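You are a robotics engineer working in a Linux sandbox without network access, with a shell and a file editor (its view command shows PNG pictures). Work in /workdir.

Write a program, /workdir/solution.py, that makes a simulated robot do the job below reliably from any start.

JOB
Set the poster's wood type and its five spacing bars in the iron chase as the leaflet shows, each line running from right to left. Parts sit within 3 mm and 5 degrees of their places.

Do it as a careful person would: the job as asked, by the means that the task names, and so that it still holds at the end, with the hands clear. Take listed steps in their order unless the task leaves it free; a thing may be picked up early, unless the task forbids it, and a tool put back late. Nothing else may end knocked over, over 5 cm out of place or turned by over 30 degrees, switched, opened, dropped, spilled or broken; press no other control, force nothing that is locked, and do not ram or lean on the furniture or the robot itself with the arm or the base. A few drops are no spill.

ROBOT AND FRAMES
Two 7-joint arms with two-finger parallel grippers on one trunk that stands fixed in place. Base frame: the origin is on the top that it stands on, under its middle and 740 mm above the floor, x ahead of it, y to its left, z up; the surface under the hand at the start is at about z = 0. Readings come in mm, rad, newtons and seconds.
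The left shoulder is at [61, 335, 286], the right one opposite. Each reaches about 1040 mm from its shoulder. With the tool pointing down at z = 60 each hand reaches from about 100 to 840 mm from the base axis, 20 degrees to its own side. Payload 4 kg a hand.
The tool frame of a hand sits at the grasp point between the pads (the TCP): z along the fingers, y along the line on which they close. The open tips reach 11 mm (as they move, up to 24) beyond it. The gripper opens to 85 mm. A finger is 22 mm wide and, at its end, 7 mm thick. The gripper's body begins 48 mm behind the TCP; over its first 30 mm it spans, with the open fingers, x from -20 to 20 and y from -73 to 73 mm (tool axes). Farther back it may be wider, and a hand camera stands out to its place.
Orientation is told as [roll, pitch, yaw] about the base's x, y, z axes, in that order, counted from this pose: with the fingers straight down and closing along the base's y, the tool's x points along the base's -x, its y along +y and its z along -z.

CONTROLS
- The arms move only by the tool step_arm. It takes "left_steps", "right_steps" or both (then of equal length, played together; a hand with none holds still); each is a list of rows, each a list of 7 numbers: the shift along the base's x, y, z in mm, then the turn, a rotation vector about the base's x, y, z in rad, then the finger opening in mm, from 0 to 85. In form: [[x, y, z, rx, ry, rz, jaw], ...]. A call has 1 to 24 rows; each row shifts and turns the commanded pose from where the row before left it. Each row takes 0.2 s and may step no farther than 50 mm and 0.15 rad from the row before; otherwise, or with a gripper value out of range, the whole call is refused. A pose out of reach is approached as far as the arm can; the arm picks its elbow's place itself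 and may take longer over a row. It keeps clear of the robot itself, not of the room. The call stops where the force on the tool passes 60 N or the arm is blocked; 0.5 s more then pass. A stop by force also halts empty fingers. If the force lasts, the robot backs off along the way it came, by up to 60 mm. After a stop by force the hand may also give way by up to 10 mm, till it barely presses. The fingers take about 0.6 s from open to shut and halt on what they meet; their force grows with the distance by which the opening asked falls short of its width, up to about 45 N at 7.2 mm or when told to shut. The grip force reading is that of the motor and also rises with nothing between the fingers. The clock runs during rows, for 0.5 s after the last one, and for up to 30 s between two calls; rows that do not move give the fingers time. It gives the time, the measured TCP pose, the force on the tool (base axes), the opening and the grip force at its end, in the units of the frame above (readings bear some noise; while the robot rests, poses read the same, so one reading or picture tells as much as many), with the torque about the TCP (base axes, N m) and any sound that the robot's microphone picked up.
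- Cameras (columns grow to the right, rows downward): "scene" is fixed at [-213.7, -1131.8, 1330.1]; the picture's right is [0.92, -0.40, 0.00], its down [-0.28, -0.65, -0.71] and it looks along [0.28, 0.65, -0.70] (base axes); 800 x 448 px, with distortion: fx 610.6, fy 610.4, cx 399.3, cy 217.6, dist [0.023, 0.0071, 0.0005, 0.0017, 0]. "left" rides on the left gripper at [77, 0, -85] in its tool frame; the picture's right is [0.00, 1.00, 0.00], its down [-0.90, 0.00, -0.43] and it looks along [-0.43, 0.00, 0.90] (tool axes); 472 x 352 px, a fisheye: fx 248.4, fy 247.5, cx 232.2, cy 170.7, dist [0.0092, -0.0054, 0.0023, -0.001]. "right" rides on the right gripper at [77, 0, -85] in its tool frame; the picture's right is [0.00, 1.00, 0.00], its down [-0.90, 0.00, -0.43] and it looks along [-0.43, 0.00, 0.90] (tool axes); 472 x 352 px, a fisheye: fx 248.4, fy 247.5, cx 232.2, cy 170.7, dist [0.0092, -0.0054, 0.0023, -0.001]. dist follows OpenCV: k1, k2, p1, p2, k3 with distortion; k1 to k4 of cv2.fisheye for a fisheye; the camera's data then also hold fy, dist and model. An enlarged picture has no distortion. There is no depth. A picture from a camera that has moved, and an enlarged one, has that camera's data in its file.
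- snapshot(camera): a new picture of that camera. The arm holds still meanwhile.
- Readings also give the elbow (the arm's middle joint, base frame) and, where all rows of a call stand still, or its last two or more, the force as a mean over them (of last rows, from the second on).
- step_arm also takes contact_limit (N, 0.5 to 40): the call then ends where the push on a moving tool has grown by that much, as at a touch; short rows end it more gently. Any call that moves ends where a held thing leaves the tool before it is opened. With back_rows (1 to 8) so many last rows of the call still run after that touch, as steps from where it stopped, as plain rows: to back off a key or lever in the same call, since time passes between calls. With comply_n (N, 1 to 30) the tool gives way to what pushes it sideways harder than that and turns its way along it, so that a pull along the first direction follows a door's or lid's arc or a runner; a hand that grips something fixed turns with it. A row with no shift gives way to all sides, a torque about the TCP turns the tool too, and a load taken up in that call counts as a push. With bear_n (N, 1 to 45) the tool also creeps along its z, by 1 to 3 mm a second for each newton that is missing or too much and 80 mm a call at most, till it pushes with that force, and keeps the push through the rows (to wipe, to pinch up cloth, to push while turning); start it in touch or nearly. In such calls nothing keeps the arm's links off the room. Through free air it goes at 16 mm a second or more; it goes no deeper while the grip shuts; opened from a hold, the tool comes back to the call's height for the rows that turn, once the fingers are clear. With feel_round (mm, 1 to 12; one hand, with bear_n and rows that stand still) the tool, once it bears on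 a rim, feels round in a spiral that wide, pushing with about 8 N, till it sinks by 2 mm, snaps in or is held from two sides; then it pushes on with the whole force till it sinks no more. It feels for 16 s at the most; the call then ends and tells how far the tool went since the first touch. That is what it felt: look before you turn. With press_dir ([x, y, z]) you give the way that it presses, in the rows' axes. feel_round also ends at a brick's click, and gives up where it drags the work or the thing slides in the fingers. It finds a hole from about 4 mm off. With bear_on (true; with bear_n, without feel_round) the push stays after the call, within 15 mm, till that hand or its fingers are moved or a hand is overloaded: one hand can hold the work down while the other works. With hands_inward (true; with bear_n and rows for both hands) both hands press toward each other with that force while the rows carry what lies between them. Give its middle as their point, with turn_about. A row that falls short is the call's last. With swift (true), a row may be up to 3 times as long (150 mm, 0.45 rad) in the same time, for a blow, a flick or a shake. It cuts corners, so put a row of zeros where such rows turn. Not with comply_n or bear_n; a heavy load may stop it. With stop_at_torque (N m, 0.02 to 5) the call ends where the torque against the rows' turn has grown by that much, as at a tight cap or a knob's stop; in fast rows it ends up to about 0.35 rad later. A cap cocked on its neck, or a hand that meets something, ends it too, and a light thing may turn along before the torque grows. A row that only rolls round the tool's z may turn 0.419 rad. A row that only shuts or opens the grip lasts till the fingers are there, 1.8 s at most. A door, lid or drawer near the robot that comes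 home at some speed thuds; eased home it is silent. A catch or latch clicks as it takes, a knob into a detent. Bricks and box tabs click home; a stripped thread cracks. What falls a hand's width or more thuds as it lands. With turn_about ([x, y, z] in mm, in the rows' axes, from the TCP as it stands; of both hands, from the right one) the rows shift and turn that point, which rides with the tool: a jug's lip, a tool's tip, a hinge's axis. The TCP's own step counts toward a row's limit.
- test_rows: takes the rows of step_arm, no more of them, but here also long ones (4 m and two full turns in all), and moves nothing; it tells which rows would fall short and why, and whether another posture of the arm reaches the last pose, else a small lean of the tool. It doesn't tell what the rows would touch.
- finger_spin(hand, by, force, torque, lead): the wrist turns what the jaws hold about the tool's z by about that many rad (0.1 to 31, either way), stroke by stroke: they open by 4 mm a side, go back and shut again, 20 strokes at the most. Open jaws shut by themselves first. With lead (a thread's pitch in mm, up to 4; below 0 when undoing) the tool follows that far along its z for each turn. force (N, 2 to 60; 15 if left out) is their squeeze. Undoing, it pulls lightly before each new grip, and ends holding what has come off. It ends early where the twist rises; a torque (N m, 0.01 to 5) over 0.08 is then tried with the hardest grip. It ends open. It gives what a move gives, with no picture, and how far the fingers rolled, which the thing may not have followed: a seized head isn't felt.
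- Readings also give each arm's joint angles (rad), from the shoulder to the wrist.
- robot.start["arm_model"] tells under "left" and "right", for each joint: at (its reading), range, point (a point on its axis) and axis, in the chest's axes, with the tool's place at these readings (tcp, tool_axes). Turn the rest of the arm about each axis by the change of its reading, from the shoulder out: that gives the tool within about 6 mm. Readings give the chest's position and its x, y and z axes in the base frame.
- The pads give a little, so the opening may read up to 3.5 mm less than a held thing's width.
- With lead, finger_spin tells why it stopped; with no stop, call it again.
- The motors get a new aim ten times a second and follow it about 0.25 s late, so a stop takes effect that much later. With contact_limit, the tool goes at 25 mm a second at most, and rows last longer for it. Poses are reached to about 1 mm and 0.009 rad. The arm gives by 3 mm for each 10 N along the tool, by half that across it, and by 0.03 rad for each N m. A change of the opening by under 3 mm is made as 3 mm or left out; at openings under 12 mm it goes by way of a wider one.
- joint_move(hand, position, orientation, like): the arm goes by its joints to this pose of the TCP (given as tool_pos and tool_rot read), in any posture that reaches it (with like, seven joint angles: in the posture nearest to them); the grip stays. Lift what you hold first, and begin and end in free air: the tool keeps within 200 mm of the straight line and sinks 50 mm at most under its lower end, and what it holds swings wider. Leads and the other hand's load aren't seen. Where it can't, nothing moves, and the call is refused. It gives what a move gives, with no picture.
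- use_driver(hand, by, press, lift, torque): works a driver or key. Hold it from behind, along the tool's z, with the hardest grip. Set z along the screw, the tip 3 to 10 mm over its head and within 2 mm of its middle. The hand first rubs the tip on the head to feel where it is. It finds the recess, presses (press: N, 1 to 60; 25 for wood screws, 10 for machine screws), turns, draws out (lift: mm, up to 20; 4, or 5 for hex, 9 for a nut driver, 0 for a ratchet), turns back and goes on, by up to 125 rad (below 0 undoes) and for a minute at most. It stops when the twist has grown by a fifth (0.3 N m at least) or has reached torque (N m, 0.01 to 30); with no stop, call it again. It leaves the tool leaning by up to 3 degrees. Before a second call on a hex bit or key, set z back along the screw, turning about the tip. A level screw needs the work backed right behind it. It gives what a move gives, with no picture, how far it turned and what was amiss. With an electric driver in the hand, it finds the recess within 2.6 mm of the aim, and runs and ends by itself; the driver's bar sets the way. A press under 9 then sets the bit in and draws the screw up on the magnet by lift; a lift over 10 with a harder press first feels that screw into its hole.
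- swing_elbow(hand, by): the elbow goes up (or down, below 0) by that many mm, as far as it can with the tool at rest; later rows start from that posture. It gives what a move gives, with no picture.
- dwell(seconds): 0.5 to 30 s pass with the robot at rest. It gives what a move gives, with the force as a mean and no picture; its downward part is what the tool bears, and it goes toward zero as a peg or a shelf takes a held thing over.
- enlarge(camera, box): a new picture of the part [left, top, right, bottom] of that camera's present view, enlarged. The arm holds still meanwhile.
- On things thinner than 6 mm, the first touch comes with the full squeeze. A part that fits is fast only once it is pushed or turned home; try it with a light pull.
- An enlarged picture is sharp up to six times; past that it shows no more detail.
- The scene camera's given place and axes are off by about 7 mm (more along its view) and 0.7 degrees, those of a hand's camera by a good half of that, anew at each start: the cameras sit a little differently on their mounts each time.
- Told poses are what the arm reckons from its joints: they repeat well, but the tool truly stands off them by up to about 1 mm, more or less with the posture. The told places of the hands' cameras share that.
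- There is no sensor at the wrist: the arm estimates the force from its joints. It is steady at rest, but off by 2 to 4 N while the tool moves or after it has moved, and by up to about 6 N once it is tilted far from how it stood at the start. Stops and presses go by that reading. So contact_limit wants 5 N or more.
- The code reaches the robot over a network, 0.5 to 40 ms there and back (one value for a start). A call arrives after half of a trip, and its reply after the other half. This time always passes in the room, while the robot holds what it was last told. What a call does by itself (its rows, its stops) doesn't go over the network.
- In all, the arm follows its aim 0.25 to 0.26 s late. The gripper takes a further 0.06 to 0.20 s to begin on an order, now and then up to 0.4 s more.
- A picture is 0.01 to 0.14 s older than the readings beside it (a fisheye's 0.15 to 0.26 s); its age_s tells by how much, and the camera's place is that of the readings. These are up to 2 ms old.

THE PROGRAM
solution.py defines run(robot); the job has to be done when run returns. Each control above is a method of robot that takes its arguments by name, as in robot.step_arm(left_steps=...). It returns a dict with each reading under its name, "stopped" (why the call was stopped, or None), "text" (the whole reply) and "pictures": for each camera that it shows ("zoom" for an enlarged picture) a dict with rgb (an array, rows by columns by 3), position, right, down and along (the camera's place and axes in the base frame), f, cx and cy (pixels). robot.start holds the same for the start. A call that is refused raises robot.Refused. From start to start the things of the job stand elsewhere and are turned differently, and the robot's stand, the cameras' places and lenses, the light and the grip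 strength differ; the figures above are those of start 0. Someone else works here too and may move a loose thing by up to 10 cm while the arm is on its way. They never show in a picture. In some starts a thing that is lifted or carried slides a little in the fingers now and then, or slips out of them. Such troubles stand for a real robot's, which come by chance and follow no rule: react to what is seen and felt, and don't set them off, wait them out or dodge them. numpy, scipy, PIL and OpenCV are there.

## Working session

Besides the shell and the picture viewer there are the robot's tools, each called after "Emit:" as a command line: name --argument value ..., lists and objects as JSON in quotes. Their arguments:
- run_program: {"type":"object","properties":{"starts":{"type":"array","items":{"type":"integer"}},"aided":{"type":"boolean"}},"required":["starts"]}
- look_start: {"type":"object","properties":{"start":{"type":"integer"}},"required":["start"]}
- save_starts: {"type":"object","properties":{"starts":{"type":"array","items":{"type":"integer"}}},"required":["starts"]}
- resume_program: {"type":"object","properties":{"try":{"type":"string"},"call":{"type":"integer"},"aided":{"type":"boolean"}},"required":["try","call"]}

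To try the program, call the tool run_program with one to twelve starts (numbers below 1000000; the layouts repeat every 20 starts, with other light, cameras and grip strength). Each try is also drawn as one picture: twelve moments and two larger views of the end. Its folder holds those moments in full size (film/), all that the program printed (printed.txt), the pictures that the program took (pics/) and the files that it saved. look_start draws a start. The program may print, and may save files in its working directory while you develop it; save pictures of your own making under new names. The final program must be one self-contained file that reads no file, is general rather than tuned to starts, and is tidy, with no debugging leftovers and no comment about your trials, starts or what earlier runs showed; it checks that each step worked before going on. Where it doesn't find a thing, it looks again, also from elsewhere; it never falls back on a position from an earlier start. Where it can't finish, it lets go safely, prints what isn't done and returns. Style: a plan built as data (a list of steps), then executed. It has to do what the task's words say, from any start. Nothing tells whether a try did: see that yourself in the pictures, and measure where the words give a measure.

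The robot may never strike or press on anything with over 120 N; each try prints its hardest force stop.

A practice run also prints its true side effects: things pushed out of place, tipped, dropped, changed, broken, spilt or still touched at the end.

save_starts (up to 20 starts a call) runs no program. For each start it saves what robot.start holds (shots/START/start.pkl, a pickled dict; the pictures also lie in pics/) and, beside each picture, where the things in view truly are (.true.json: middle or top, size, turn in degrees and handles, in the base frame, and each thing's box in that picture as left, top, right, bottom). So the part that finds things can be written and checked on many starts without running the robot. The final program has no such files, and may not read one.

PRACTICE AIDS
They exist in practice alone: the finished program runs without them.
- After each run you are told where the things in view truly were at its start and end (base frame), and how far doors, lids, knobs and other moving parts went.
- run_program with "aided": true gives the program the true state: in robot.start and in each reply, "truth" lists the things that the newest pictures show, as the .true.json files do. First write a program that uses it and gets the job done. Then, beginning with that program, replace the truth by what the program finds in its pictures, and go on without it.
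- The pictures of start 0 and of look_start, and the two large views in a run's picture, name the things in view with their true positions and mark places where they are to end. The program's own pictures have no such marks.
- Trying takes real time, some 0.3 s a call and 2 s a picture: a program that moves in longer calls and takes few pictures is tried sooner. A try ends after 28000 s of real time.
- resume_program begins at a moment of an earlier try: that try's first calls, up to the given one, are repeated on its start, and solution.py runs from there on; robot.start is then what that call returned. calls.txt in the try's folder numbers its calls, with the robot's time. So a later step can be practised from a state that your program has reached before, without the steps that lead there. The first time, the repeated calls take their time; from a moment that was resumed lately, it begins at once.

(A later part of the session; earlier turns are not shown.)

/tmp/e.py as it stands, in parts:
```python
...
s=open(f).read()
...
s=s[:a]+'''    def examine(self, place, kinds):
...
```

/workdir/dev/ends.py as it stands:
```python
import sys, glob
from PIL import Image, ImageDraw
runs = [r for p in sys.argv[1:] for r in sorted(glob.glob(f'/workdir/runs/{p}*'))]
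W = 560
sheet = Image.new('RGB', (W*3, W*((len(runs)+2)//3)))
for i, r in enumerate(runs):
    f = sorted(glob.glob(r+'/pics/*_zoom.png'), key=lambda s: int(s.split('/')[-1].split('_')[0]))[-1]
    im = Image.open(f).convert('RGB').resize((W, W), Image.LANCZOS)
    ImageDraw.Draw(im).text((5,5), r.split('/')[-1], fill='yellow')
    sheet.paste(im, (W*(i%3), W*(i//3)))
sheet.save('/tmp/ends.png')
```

```bash
cd /workdir && sed -n 283,306p src/60_job.py; grep -n "truth\|aided\|\.load(\|open(\|imread\|imwrite\|time\.sleep\|start [0-9]\|trial" solution.py; grep -c "print(" solution.py; python3 -m pyflakes solution.py 2>&1 | head
```

```text
                raise Trouble(f"the {part.kind} isn't where it was")
            part.pose = upright(fit.pose)
        tool = part.pose @ grip.hold
        arm.jaw = grip.width + grip.play
        arm.move(self.backed_off(tool, 26))
        if not arm.move(tool, pace=5, touch=TOUCH + 2) and np.linalg.norm((arm.tool - tool)[:3, 3]) > 1.5:
            raise Trouble(f"a finger met something beside the {part.kind}")
        arm.set_jaw(grip.width - SQUEEZE)
        self.last_held = part
        grip.hold = inverse(part.pose) @ arm.tool
        if abs(arm.opening - grip.width + 0.7) > 3.5 or not (part.searched or self.look_in_hand(grip)):
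            arm.set_jaw(grip.width + grip.play)
            raise Trouble(f"the fingers didn't close on the {part.kind} as planned")
        arm.holding = grip
        self.loose.remove(part)
        arm.rise(self.carry_height(grip, arm.tool))

    def can_carry(self, part, grip, spot):
        """Ask the robot whether the arm could bring the part from where it is to the spot."""
        take, put = part.pose @ grip.hold, spot @ grip.hold
        height = self.carry_height(grip, take, put)
        self.use(grip.arm).rise(height)
        return grip.arm.can_follow(*way_between(grip.arm.aim, take, height), *way_between(take, put, height))

791:            trials = np.repeat(poses, brood, axis=0)
792:            trials[:, :3, 3] += (trials[:, :3, :3] @ shift[..., None])[..., 0]
793:            trials[:, :3, :3] = trials[:, :3, :3] @ Rotation.from_rotvec(turn).as_matrix()
794:            results = rating(trials, shape, tolerance).reshape(-1, brood)
796:            poses[better] = trials[np.arange(len(poses)) * brood + results.argmax(1)][better]
3
python3.13: No module named pyflakes
```

```bash
cd /workdir && python3 - <<'EOF'
import glob, json
from PIL import Image, ImageDraw
r='runs/045_start373'
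fs=sorted(glob.glob(r+'/pics/*.png'), key=lambda s:int(s.split('/')[-1].split('_')[0]))
print(len(fs), [f.split('/')[-1] for f in fs[:75]])
sel=fs[22:70]
W=230
sheet=Image.new('RGB',(W*8,W*6))
for i,f in enumerate(sel):
    im=Image.open(f).convert('RGB'); im.thumbnail((W,W))
    ImageDraw.Draw(im).text((3,3),f.split('/')[-1],fill='yellow')
    sheet.paste(im,(W*(i%8),W*(i//8)))
sheet.save('/tmp/s373.png')
EOF
```

```text
143 ['000_scene.png', '000_left.png', '000_right.png', '008_zoom.png', '010_zoom.png', '013_zoom.png', '020_zoom.png', '022_zoom.png', '024_zoom.png', '028_zoom.png', '031_zoom.png', '033_zoom.png', '036_zoom.png', '041_right.png', '049_zoom.png', '052_zoom.png', '054_zoom.png', '057_zoom.png', '062_left.png', '070_zoom.png', '075_zoom.png', '078_zoom.png', '079_right.png', '096_zoom.png', '099_zoom.png', '104_zoom.png', '107_zoom.png', '108_right.png', '125_zoom.png', '133_zoom.png', '140_zoom.png', '142_zoom.png', '144_zoom.png', '150_zoom.png', '152_zoom.png', '156_zoom.png', '159_zoom.png', '166_zoom.png', '170_zoom.png', '174_zoom.png', '175_left.png', '183_zoom.png', '185_zoom.png', '187_zoom.png', '193_zoom.png', '195_zoom.png', '197_zoom.png', '201_zoom.png', '207_zoom.png', '211_zoom.png', '214_zoom.png', '215_right.png', '232_zoom.png', '239_zoom.png', '244_zoom.png', '247_zoom.png', '248_left.png', '263_zoom.png', '267_zoom.png', '271_zoom.png', '275_zoom.png', '276_left.png', '290_zoom.png', '295_zoom.png', '299_zoom.png', '302_zoom.png', '303_left.png', '316_zoom.png', '320_zoom.png', '324_zoom.png', '327_zoom.png', '328_left.png', '338_zoom.png', '343_zoom.png', '347_zoom.png']
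```

View /tmp/s373.png

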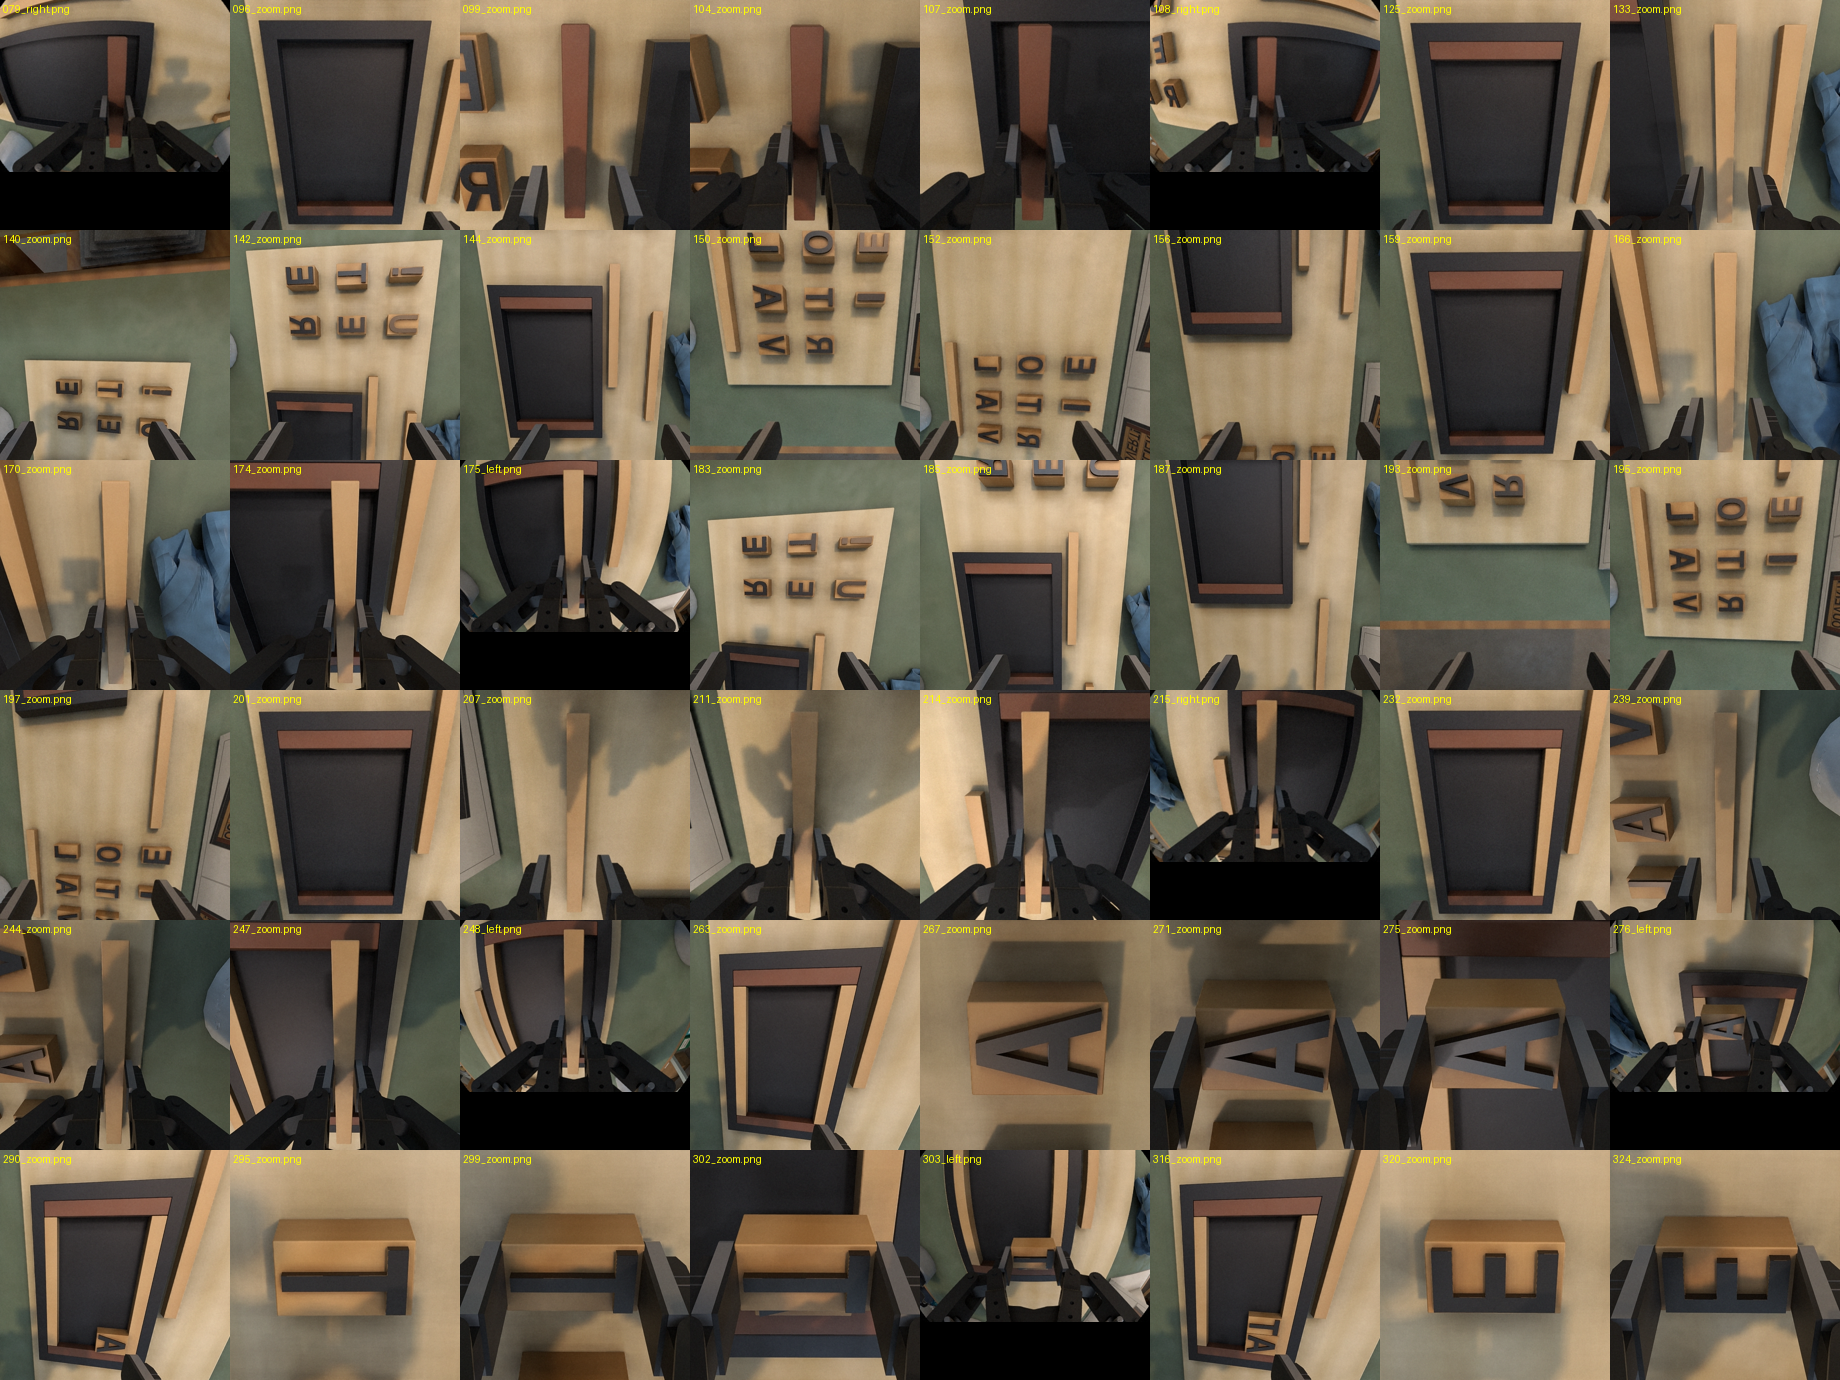

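Emit:
run_program --starts '[394,415,436,457,478,499]'

```text
start 394: the program ran to its end; ended at 907 s after 613 calls; force stops 0; side effects: none; picture: runs/046_start394/film.png
truly, at the start (base frame, mm): iron type chase middle [260.0, 128.0, 23.0], turned -90.0 degrees; short spacing bar middle [285.0, 296.0, 20.0], turned -90.0 degrees; short spacing bar middle [285.0, -152.0, 20.0], turned -90.0 degrees; long spacing bar middle [385.0, 128.0, 20.0], turned -90.0 degrees; long spacing bar middle [433.0, 128.0, 20.0], turned -90.0 degrees; long spacing bar middle [180.0, -272.0, 20.0], turned -90.0 degrees; letter a block middle [250.0, -285.0, 24.0], turned -90.0 degrees; letter t block middle [327.0, 431.0, 24.0], turned -90.0 degrees; letter e block middle [327.0, 363.0, 24.0], turned -90.0 degrees; letter l block middle [250.0, -217.0, 24.0], turned -90.0 degrees; letter i block middle [404.0, -285.0, 24.0], turned -90.0 degrees; letter e block middle [250.0, 431.0, 24.0], turned -90.0 degrees; letter r block middle [250.0, 363.0, 24.0], turned -90.0 degrees; letter o block middle [327.0, -217.0, 24.0], turned -90.0 degrees; letter u block middle [404.0, 363.0, 24.0], turned -90.0 degrees; letter v block middle [250.0, -353.0, 24.0], turned -90.0 degrees
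truly, at the end (base frame, mm): iron type chase middle [260.0, 128.0, 23.0], turned -90.0 degrees; short spacing bar middle [260.0, 228.0, 25.0], turned -90.0 degrees; short spacing bar middle [260.0, 27.0, 25.0], turned -90.0 degrees; long spacing bar middle [322.0, 128.0, 25.0], turned -90.0 degrees; long spacing bar middle [199.0, 128.0, 25.0], turned -90.0 degrees; long spacing bar middle [261.0, 128.0, 25.0], turned -90.0 degrees; letter a block middle [291.0, 52.0, 29.0], turned -90.0 degrees; letter t block middle [291.0, 83.0, 29.0], turned -90.0 degrees; letter e block middle [291.0, 109.0, 29.0], turned -90.0 degrees; letter l block middle [291.0, 135.0, 29.0], turned -90.0 degrees; letter i block middle [291.0, 156.0, 29.0], turned -90.0 degrees; letter e block middle [230.0, 138.0, 29.0], turned -90.0 degrees; letter r block middle [230.0, 165.0, 29.0], turned -90.0 degrees; letter o block middle [230.0, 50.0, 29.0], turned -90.0 degrees; letter u block middle [230.0, 79.0, 29.0], turned -90.0 degrees; letter v block middle [229.0, 109.0, 29.0], turned -90.0 degrees
All parts are set.

start 415: the program ran to its end; ended at 1393 s after 833 calls; force stops 0; side effects: none; picture: runs/046_start415/film.png
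truly, at the start (base frame, mm): iron type chase middle [260.0, 128.0, 23.0], turned -90.0 degrees; short spacing bar middle [285.0, 296.0, 20.0], turned -90.0 degrees; short spacing bar middle [285.0, -152.0, 20.0], turned -90.0 degrees; long spacing bar middle [385.0, 128.0, 20.0], turned -90.0 degrees; long spacing bar middle [433.0, 128.0, 20.0], turned -90.0 degrees; long spacing bar middle [180.0, -272.0, 20.0], turned -90.0 degrees; letter a block middle [250.0, -285.0, 24.0], turned -90.0 degrees; letter t block middle [327.0, 431.0, 24.0], turned -90.0 degrees; letter e block middle [327.0, 363.0, 24.0], turned -90.0 degrees; letter l block middle [250.0, -217.0, 24.0], turned -90.0 degrees; letter i block middle [404.0, -285.0, 24.0], turned -90.0 degrees; letter e block middle [250.0, 431.0, 24.0], turned -90.0 degrees; letter r block middle [250.0, 363.0, 24.0], turned -90.0 degrees; letter o block middle [327.0, -217.0, 24.0], turned -90.0 degrees; letter u block middle [404.0, 363.0, 24.0], turned -90.0 degrees; letter v block middle [250.0, -353.0, 24.0], turned -90.0 degrees
truly, at the end (base frame, mm): iron type chase middle [260.0, 128.0, 23.0], turned -90.0 degrees; short spacing bar middle [260.0, 228.0, 25.0], turned -90.0 degrees; short spacing bar middle [260.0, 27.0, 25.0], turned -90.0 degrees; long spacing bar middle [322.0, 128.0, 25.0], turned -90.0 degrees; long spacing bar middle [198.0, 128.0, 25.0], turned -90.0 degrees; long spacing bar middle [261.0, 128.0, 25.0], turned -90.0 degrees; letter a block middle [291.0, 52.0, 29.0], turned -90.0 degrees; letter t block middle [291.0, 83.0, 29.0], turned -90.0 degrees; letter e block middle [291.0, 109.0, 29.0], turned -90.0 degrees; letter l block middle [291.0, 135.0, 29.0], turned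 -90.0 degrees; letter i block middle [291.0, 155.0, 29.0], turned -90.0 degrees; letter e block middle [230.0, 138.0, 29.0], turned -90.0 degrees; letter r block middle [230.0, 165.0, 29.0], turned -90.0 degrees; letter o block middle [230.0, 50.0, 29.0], turned -90.0 degrees; letter u block middle [229.0, 80.0, 29.0], turned -91.0 degrees; letter v block middle [230.0, 109.0, 29.0], turned -90.0 degrees
long bar at (0, 61): not seen in the chase: short bar at (100, 0)
long bar at (0, -61): the long bar isn't where it was
long bar at (0, -61): not seen in the chase: short bar at (100, 0)
A at (75, 31): not seen in the chase: short bar at (100, 0)
T at (44, 31): not seen in the chase: short bar at (100, 0)
E at (18, 31): not seen in the chase: short bar at (100, 0)
L at (-8, 31): not seen in the chase: short bar at (100, 0)
long bar at (0, 0): not seen in the chase: short bar at (100, 0)
U at (48, -31): not seen in the chase: short bar at (100, 0)
All parts are set.

start 436: the program ran to its end; ended at 861 s after 592 calls; force stops 0; side effects: none; picture: runs/046_start436/film.png
truly, at the start (base frame, mm): iron type chase middle [260.0, 128.0, 23.0], turned -90.0 degrees; short spacing bar middle [285.0, 296.0, 20.0], turned -90.0 degrees; short spacing bar middle [285.0, -152.0, 20.0], turned -90.0 degrees; long spacing bar middle [385.0, 128.0, 20.0], turned -90.0 degrees; long spacing bar middle [433.0, 128.0, 20.0], turned -90.0 degrees; long spacing bar middle [180.0, -272.0, 20.0], turned -90.0 degrees; letter a block middle [250.0, -285.0, 24.0], turned -90.0 degrees; letter t block middle [327.0, 431.0, 24.0], turned -90.0 degrees; letter e block middle [327.0, 363.0, 24.0], turned -90.0 degrees; letter l block middle [250.0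, -217.0, 24.0], turned -90.0 degrees; letter i block middle [404.0, -285.0, 24.0], turned -90.0 degrees; letter e block middle [250.0, 431.0, 24.0], turned -90.0 degrees; letter r block middle [250.0, 363.0, 24.0], turned -90.0 degrees; letter o block middle [327.0, -217.0, 24.0], turned -90.0 degrees; letter u block middle [404.0, 363.0, 24.0], turned -90.0 degrees; letter v block middle [250.0, -353.0, 24.0], turned -90.0 degrees
truly, at the end (base frame, mm): iron type chase middle [260.0, 128.0, 23.0], turned -90.0 degrees; short spacing bar middle [260.0, 228.0, 25.0], turned -90.0 degrees; short spacing bar middle [260.0, 27.0, 25.0], turned -90.0 degrees; long spacing bar middle [322.0, 128.0, 25.0], turned -90.0 degrees; long spacing bar middle [198.0, 128.0, 25.0], turned -90.0 degrees; long spacing bar middle [261.0, 128.0, 25.0], turned -90.0 degrees; letter a block middle [291.0, 52.0, 29.0], turned -90.0 degrees; letter t block middle [291.0, 83.0, 29.0], turned -90.0 degrees; letter e block middle [291.0, 109.0, 29.0], turned -90.0 degrees; letter l block middle [291.0, 135.0, 29.0], turned -90.0 degrees; letter i block middle [291.0, 156.0, 29.0], turned -90.0 degrees; letter e block middle [230.0, 138.0, 29.0], turned -90.0 degrees; letter r block middle [229.0, 165.0, 29.0], turned -90.0 degrees; letter o block middle [230.0, 51.0, 29.0], turned -90.0 degrees; letter u block middle [230.0, 80.0, 29.0], turned -90.0 degrees; letter v block middle [230.0, 109.0, 29.0], turned -90.0 degrees
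All parts are set.

start 457: the program ran to its end; ended at 1091 s after 715 calls; force stops 0; side effects: none; picture: runs/046_start457/film.png
truly, at the start (base frame, mm): iron type chase middle [260.0, 128.0, 23.0], turned -90.0 degrees; short spacing bar middle [285.0, 296.0, 20.0], turned -90.0 degrees; short spacing bar middle [285.0, -152.0, 20.0], turned -90.0 degrees; long spacing bar middle [385.0, 128.0, 20.0], turned -90.0 degrees; long spacing bar middle [433.0, 128.0, 20.0], turned -90.0 degrees; long spacing bar middle [180.0, -272.0, 20.0], turned -90.0 degrees; letter a block middle [250.0, -285.0, 24.0], turned -90.0 degrees; letter t block middle [327.0, 431.0, 24.0], turned -90.0 degrees; letter e block middle [327.0, 363.0, 24.0], turned -90.0 degrees; letter l block middle [250.0, -217.0, 24.0], turned -90.0 degrees; letter i block middle [404.0, -285.0, 24.0], turned -90.0 degrees; letter e block middle [250.0, 431.0, 24.0], turned -90.0 degrees; letter r block middle [250.0, 363.0, 24.0], turned -90.0 degrees; letter o block middle [327.0, -217.0, 24.0], turned -90.0 degrees; letter u block middle [404.0, 363.0, 24.0], turned -90.0 degrees; letter v block middle [250.0, -353.0, 24.0], turned -90.0 degrees
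truly, at the end (base frame, mm): iron type chase middle [260.0, 128.0, 23.0], turned -90.0 degrees; short spacing bar middle [260.0, 228.0, 25.0], turned -90.0 degrees; short spacing bar middle [260.0, 27.0, 25.0], turned -90.0 degrees; long spacing bar middle [322.0, 128.0, 25.0], turned -90.0 degrees; long spacing bar middle [198.0, 128.0, 25.0], turned -90.0 degrees; long spacing bar middle [261.0, 128.0, 25.0], turned -90.0 degrees; letter a block middle [291.0, 53.0, 29.0], turned -90.0 degrees; letter t block middle [291.0, 83.0, 29.0], turned -90.0 degrees; letter e block middle [291.0, 110.0, 29.0], turned -90.0 degrees; letter l block middle [291.0, 135.0, 29.0], turned -90.0 degrees; letter i block middle [291.0, 156.0, 29.0], turned -90.0 degrees; letter e block middle [229.0, 138.0, 29.0], turned -90.0 degrees; letter r block middle [229.0, 165.0, 29.0], turned -90.0 degrees; letter o block middle [230.0, 51.0, 29.0], turned -90.0 degrees; letter u block middle [230.0, 80.0, 29.0], turned -90.0 degrees; letter v block middle [229.0, 109.0, 29.0], turned -90.0 degrees
long bar at (0, -61): the fingers didn't close on the long bar as planned
All parts are set.

start 478: the program ran to its end; ended at 943 s after 641 calls; force stops 0; side effects: none; picture: runs/046_start478/film.png
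truly, at the start (base frame, mm): iron type chase middle [260.0, 128.0, 23.0], turned -90.0 degrees; short spacing bar middle [285.0, 296.0, 20.0], turned -90.0 degrees; short spacing bar middle [285.0, -152.0, 20.0], turned -90.0 degrees; long spacing bar middle [385.0, 128.0, 20.0], turned -90.0 degrees; long spacing bar middle [433.0, 128.0, 20.0], turned -90.0 degrees; long spacing bar middle [180.0, -272.0, 20.0], turned -90.0 degrees; letter a block middle [250.0, -285.0, 24.0], turned -90.0 degrees; letter t block middle [327.0, 431.0, 24.0], turned -90.0 degrees; letter e block middle [327.0, 363.0, 24.0], turned -90.0 degrees; letter l block middle [250.0, -217.0, 24.0], turned -90.0 degrees; letter i block middle [404.0, -285.0, 24.0], turned -90.0 degrees; letter e block middle [250.0, 431.0, 24.0], turned -90.0 degrees; letter r block middle [250.0, 363.0, 24.0], turned -90.0 degrees; letter o block middle [327.0, -217.0, 24.0], turned -90.0 degrees; letter u block middle [404.0, 363.0, 24.0], turned -90.0 degrees; letter v block middle [250.0, -353.0, 24.0], turned -90.0 degrees
truly, at the end (base frame, mm): iron type chase middle [260.0, 128.0, 23.0], turned -90.0 degrees; short spacing bar middle [260.0, 228.0, 25.0], turned -90.0 degrees; short spacing bar middle [260.0, 27.0, 25.0], turned -90.0 degrees; long spacing bar middle [322.0, 127.0, 25.0], turned -90.0 degrees; long spacing bar middle [199.0, 128.0, 25.0], turned -90.0 degrees; long spacing bar middle [261.0, 128.0, 25.0], turned -90.0 degrees; letter a block middle [291.0, 52.0, 29.0], turned -90.0 degrees; letter t block middle [291.0, 83.0, 29.0], turned -90.0 degrees; letter e block middle [291.0, 110.0, 29.0], turned -90.0 degrees; letter l block middle [291.0, 136.0, 29.0], turned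 -90.0 degrees; letter i block middle [291.0, 156.0, 29.0], turned -90.0 degrees; letter e block middle [230.0, 139.0, 29.0], turned -90.0 degrees; letter r block middle [230.0, 166.0, 29.0], turned -90.0 degrees; letter o block middle [229.0, 51.0, 29.0], turned -90.0 degrees; letter u block middle [230.0, 81.0, 29.0], turned -90.0 degrees; letter v block middle [230.0, 110.0, 29.0], turned -90.0 degrees
long bar at (0, -61): the fingers didn't close on the long bar as planned
All parts are set.

start 499: the program ran to its end; ended at 1099 s after 704 calls; force stops 0; side effects: none; picture: runs/046_start499/film.png
truly, at the start (base frame, mm): iron type chase middle [260.0, 128.0, 23.0], turned -90.0 degrees; short spacing bar middle [285.0, 296.0, 20.0], turned -90.0 degrees; short spacing bar middle [285.0, -152.0, 20.0], turned -90.0 degrees; long spacing bar middle [385.0, 128.0, 20.0], turned -90.0 degrees; long spacing bar middle [433.0, 128.0, 20.0], turned -90.0 degrees; long spacing bar middle [180.0, -272.0, 20.0], turned -90.0 degrees; letter a block middle [250.0, -285.0, 24.0], turned -90.0 degrees; letter t block middle [327.0, 431.0, 24.0], turned -90.0 degrees; letter e block middle [327.0, 363.0, 24.0], turned -90.0 degrees; letter l block middle [250.0, -217.0, 24.0], turned -90.0 degrees; letter i block middle [404.0, -285.0, 24.0], turned -90.0 degrees; letter e block middle [250.0, 431.0, 24.0], turned -90.0 degrees; letter r block middle [250.0, 363.0, 24.0], turned -90.0 degrees; letter o block middle [327.0, -217.0, 24.0], turned -90.0 degrees; letter u block middle [404.0, 363.0, 24.0], turned -90.0 degrees; letter v block middle [250.0, -353.0, 24.0], turned -90.0 degrees
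truly, at the end (base frame, mm): iron type chase middle [260.0, 128.0, 23.0], turned -90.0 degrees; short spacing bar middle [260.0, 228.0, 25.0], turned -90.0 degrees; short spacing bar middle [260.0, 27.0, 25.0], turned -90.0 degrees; long spacing bar middle [322.0, 128.0, 25.0], turned -90.0 degrees; long spacing bar middle [199.0, 128.0, 25.0], turned -90.0 degrees; long spacing bar middle [261.0, 128.0, 25.0], turned -90.0 degrees; letter a block middle [291.0, 53.0, 29.0], turned -90.0 degrees; letter t block middle [291.0, 83.0, 29.0], turned -90.0 degrees; letter e block middle [291.0, 110.0, 29.0], turned -90.0 degrees; letter l block middle [291.0, 135.0, 29.0], turned -90.0 degrees; letter i block middle [291.0, 156.0, 29.0], turned -90.0 degrees; letter e block middle [230.0, 138.0, 29.0], turned -90.0 degrees; letter r block middle [230.0, 165.0, 29.0], turned -90.0 degrees; letter o block middle [230.0, 51.0, 29.0], turned -90.0 degrees; letter u block middle [230.0, 80.0, 29.0], turned -90.0 degrees; letter v block middle [229.0, 109.0, 29.0], turned -90.0 degrees
short bar at (-100, 0): the short bar slipped out of the fingers
I at (-29, 31): the fingers didn't close on the I as planned
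R at (-38, -31): the R slipped out of the fingers
All parts are set.
```

```bash
cd /workdir && cat > dev/setbacks.py <<'EOF'
# first overview vs. the overview after the first setback, per run
import sys, glob, json
import numpy as np
from PIL import Image, ImageDraw
W=250
rows=[]
for r in sys.argv[1:]:
    r=glob.glob('/workdir/runs/'+r)[0]
    fs=sorted(glob.glob(r+'/pics/*_zoom.png'), key=lambda s:int(s.split('/')[-1].split('_')[0]))
    pos=[np.array(json.load(open(f[:-4]+'.json'))['position']) for f in fs]
    high=[abs(p[0]-350)<8 and abs(p[2]-305)<10 for p in pos]
    k=next(i for i in range(10,len(fs)) if high[i])
    rows.append((r,fs[k-2:k]+[f for f,h in zip(fs[k:k+8],high[k:k+8]) if h][:6]))
sheet=Image.new('RGB',(W*8,W*len(rows)))
for j,(r,sel) in enumerate(rows):
    for i,f in enumerate(sel):
        im=Image.open(f).convert('RGB'); im.thumbnail((W,W))
        ImageDraw.Draw(im).text((3,3),r.split('_')[-1]+' '+f.split('/')[-1],fill='yellow')
        sheet.paste(im,(W*i,W*j))
sheet.save('/tmp/setbacks.png')
EOF
python3 dev/setbacks.py 044_start100 044_start121 044_start205 045_start226 045_start247 045_start352
```

```text
(no output)
```

View /tmp/setbacks.png

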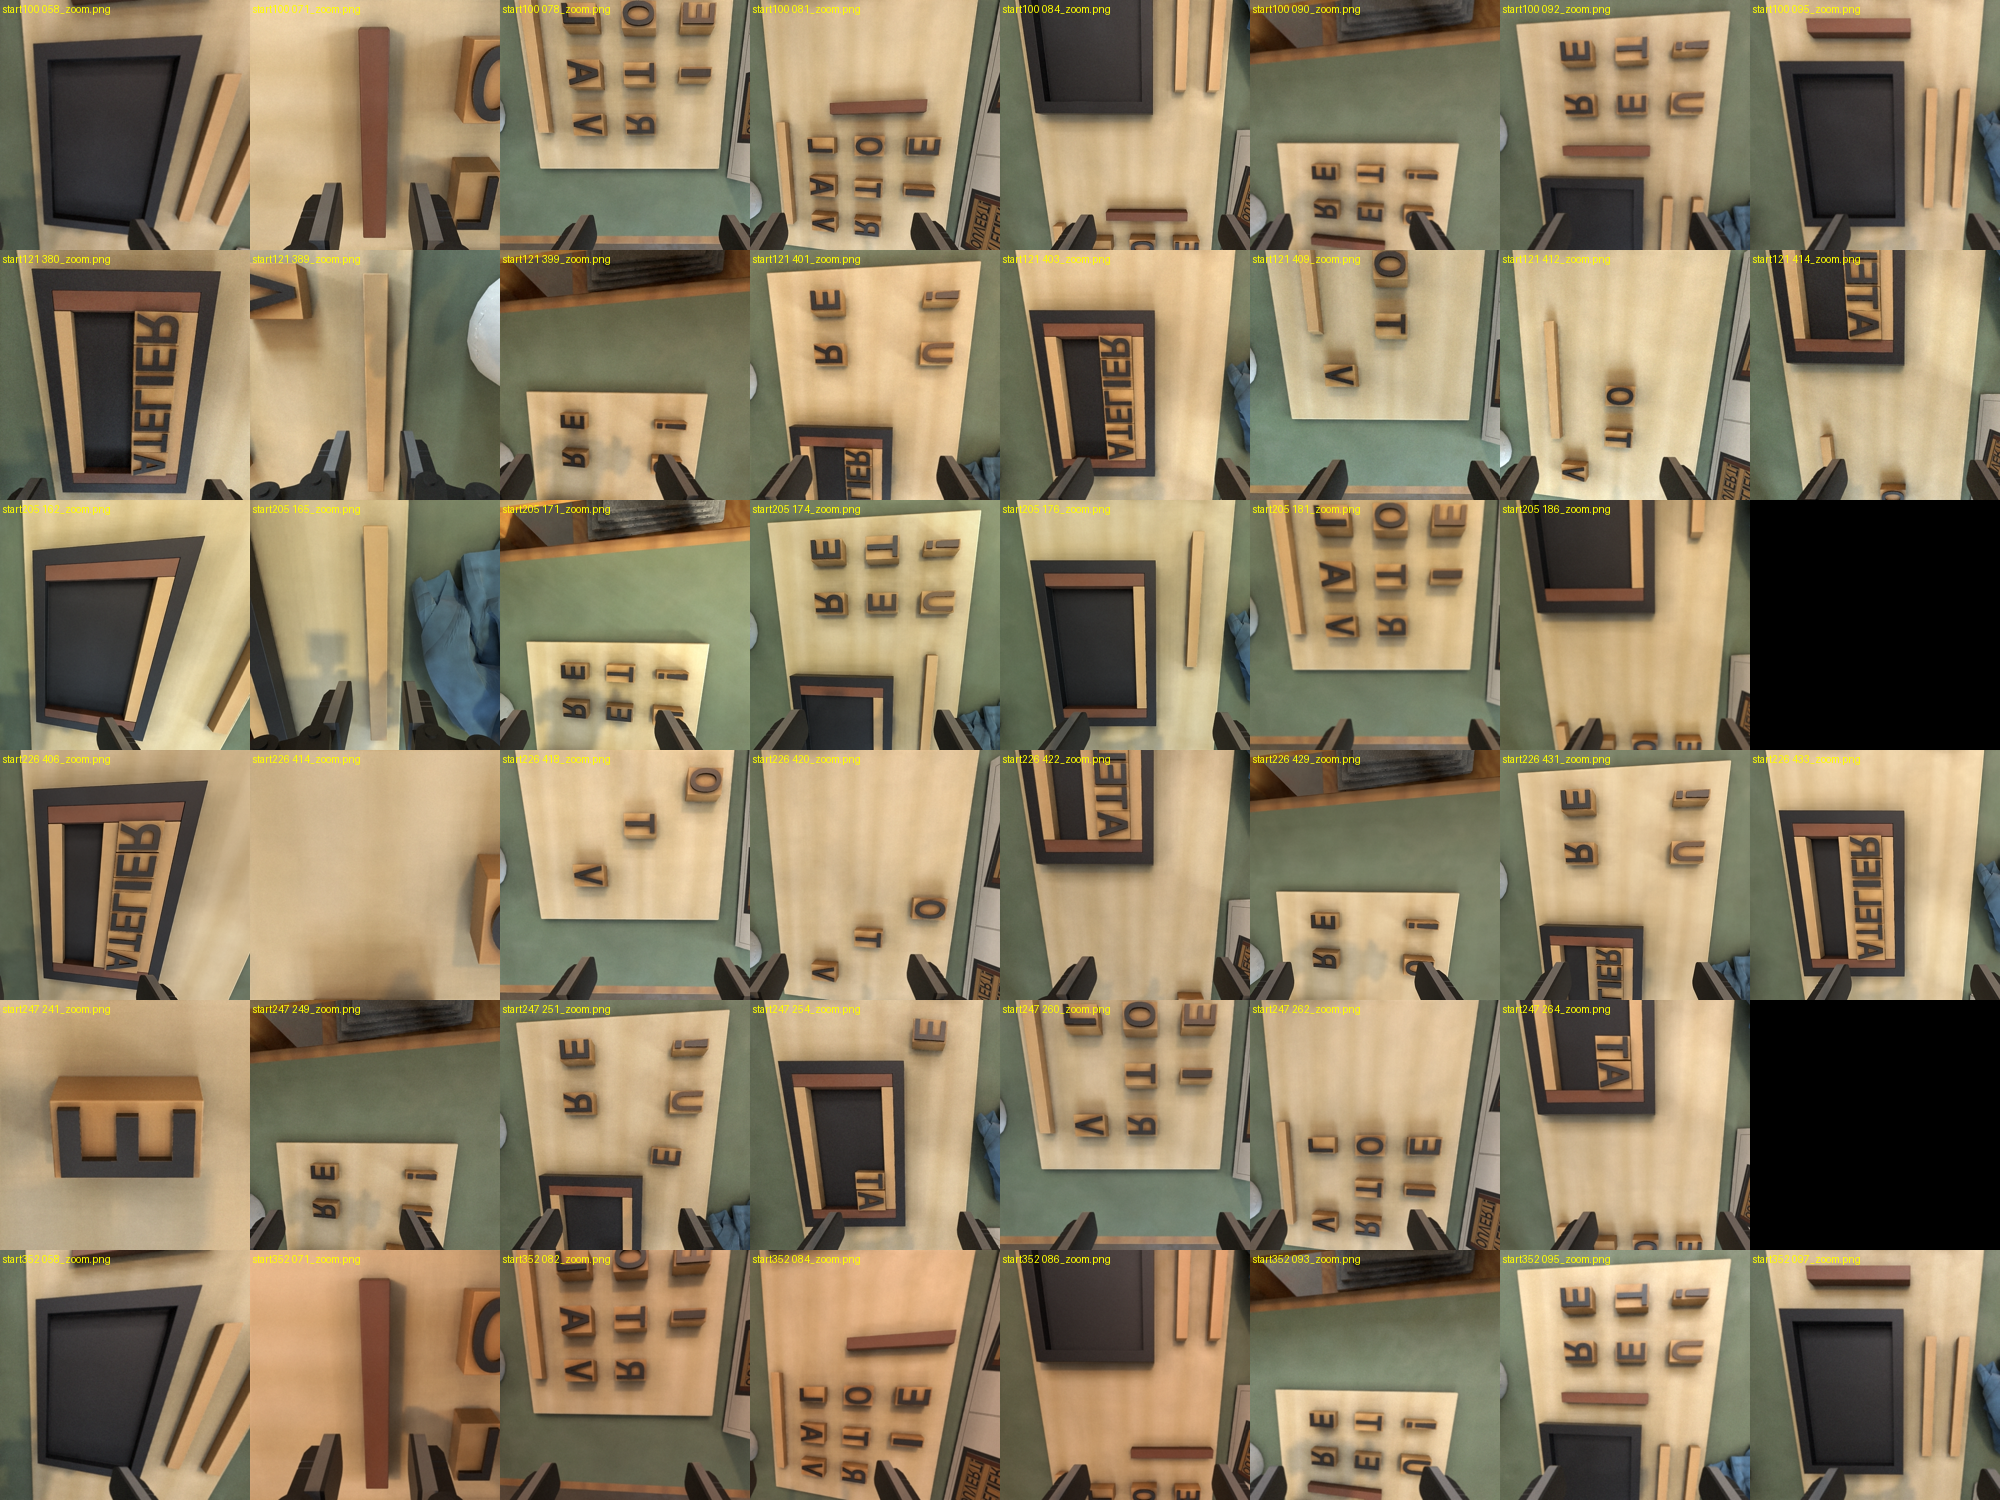

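```bash
cd /workdir; python3 dev/ends.py 046; sed -n 330,440p solution.py
```

```text
                      wooden * np.clip(0.3 + stands_out, 0, 1)],
                     0.6 if kind == "chase" else 0.6 * wooden).clip(0, 1)
    before, here, after = slope[:, :-2], slope[:, 1:-1], slope[:, 2:]
    contrast = here / (profile[:, pad:-pad].mean(2) + 40)
    strength = gate * np.clip((contrast - 0.012) / 0.1, 0, 1) * ((here >= before) & (here > after))
    offsets = steps[pad:-pad]
    best = np.argmax(strength * contrast ** 0.3 * np.exp(-0.5 * (offsets / radius) ** 2), axis=1)
    at = np.arange(len(points)), best
    fraction = 0.25 * (before[at] - after[at]) / np.minimum(before[at] - 2 * here[at] + after[at], -1e-6)
    found = pixels + (offsets[best] + np.clip(fraction, -0.25, 0.25))[:, None] * normals
    return Match(view, points, directions, normals, found, strength[at], sorts)


@dataclass
class Fit:
    """`quality` is the share of the edges that the picture confirms."""
    pose: np.ndarray
    quality: float


def fit_part(view, kind, guess, spread, boxes=(), search=None, riders=()):
    """Refine a pose by its edges. `spread`: how far the guess may be off along and about the part's axes."""
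    spread = np.array(spread, float)
    pivot = pose_of((0, 0, height_of(kind) / 2))
    pixel = view.pixel_size(guess[:3, 3])

    def posed(change):
        return guess @ pivot @ pose_of(change[:3], change[3:]) @ inverse(pivot)

    change = np.zeros(6)
    search = 2.5 * spread[:2].max() if search is None else search
    for share in (1, 0.6, 0.3, 0.15, 0, 0):
        radius = max(2.0, share * search / pixel)
        match = match_edges(view, kind, posed(change), radius, boxes, share < 0.5, riders)
        if match is None:
            return Fit(guess, 0.0)
        base = match.misses(posed(change))
        slopes = np.stack([(match.misses(posed(change + 1e-4 * unit)) - base) / 1e-4 for unit in np.eye(6)], axis=1)
        step, scale = np.zeros(6), radius / 4
        for widen in (3, 2, 1, 1, 1):
            trust = match.weights / (1 + ((base + slopes @ step) / (widen * scale)) ** 2) / (3 * scale) ** 2
            step = -np.linalg.solve((slopes.T * trust) @ slopes + np.diag(spread ** -2.0),
                                    (slopes.T * trust) @ base + change / spread ** 2)
        change = change + step
    good = (np.abs(match.misses(posed(change))) < max(1.0, 0.42 / pixel)) * np.clip(3 * match.weights, 0, 1)

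    def confirmed(telling):
        shares = [good[telling].sum() / max(telling.sum(), 15)]
        for axis in np.flatnonzero(spread[:2] > (2 if kind == "chase" else 1)):
            across = telling & (np.abs(match.directions[:, 1 - axis]) > 0.5)
            shares.append(2 * good[across].sum() / max(across.sum(), 6))
        return float(min(shares))

    if kind == "chase":
        choices = [match.sorts == IRON]
    elif (match.sorts == INK).sum() > 10:
        choices = [match.sorts == INK, match.sorts != BRINK]        # glare may wash the ink's edges out
    else:
        choices = [match.sorts == WOOD, match.points[:, 2] == SIZE[kind][2]]
    return Fit(posed(change), max(map(confirmed, choices)))


def best_of(fits):
    """The first fit, unless another is clearly better."""
    return max(fits, key=lambda fit: fit.quality + 0.15 * (fit is fits[0]))


def fit_loose(view, kind, guess, spread, boxes=()):
    """Like fit_part, but tried from several places: a bar's ends and the chase's rims are easily mistaken."""
    if kind == "chase":
        shifts = product((0, -9, 9), (0, -9, 9), (0, 1.5 * spread[2]))
    else:
        shifts = np.outer((0,) if kind in GLYPHS else (0, -7, 7, -14, 14), np.eye(3)[np.argmax(SIZE[kind])])
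    fits = [fit_part(view, kind, guess @ pose_of(shift), spread, boxes, max(5, 1.6 * spread[0])) for shift in shifts]
    return max(fits, key=lambda fit: round(fit.quality, 1))


def likeness(view, kind, pose, boxes=()):
    """How well the ink on a block's face agrees with this letter: a correlation, 1 at best."""
    x, y = (np.linspace(0.7 - size / 2, size / 2 - 0.7, int(size * 1.5)) for size in SIZE[kind][:2])
    face = np.stack(np.broadcast_arrays(x, y[:, None], TYPE_BODY), axis=-1)
    eye = carry(inverse(pose), view.eye)
    rays = (eye - face) / max(eye[2] - TYPE_BODY, 1) * (TYPE_HEIGHT - TYPE_BODY)
    expected = np.any([inked(kind, face + share * rays) for share in (0, 0.5, 1)], axis=0)
    shown = view.shows(carry(pose, face), boxes)
    if min((shown & expected).sum(), (shown & ~expected).sum()) < 30:
        return 0.0
    return float(np.corrcoef(expected[shown], inkiness(view.sample(view.project(carry(pose, face))))[shown])[0, 1])


# ---------------------------------------------------------------- finding things

WORK_AREA = (60, 560, -600, 600)


@dataclass(eq=False)
class Part:
    kind: str
    pose: np.ndarray
    searched: bool = False      # located from several close views

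    @property
    def box(self):
        return box_of(self.kind, self.pose)

    @property
    def middle(self):
        return carry(self.pose, (0, 0, height_of(self.kind) / 2))


class TopView:
```

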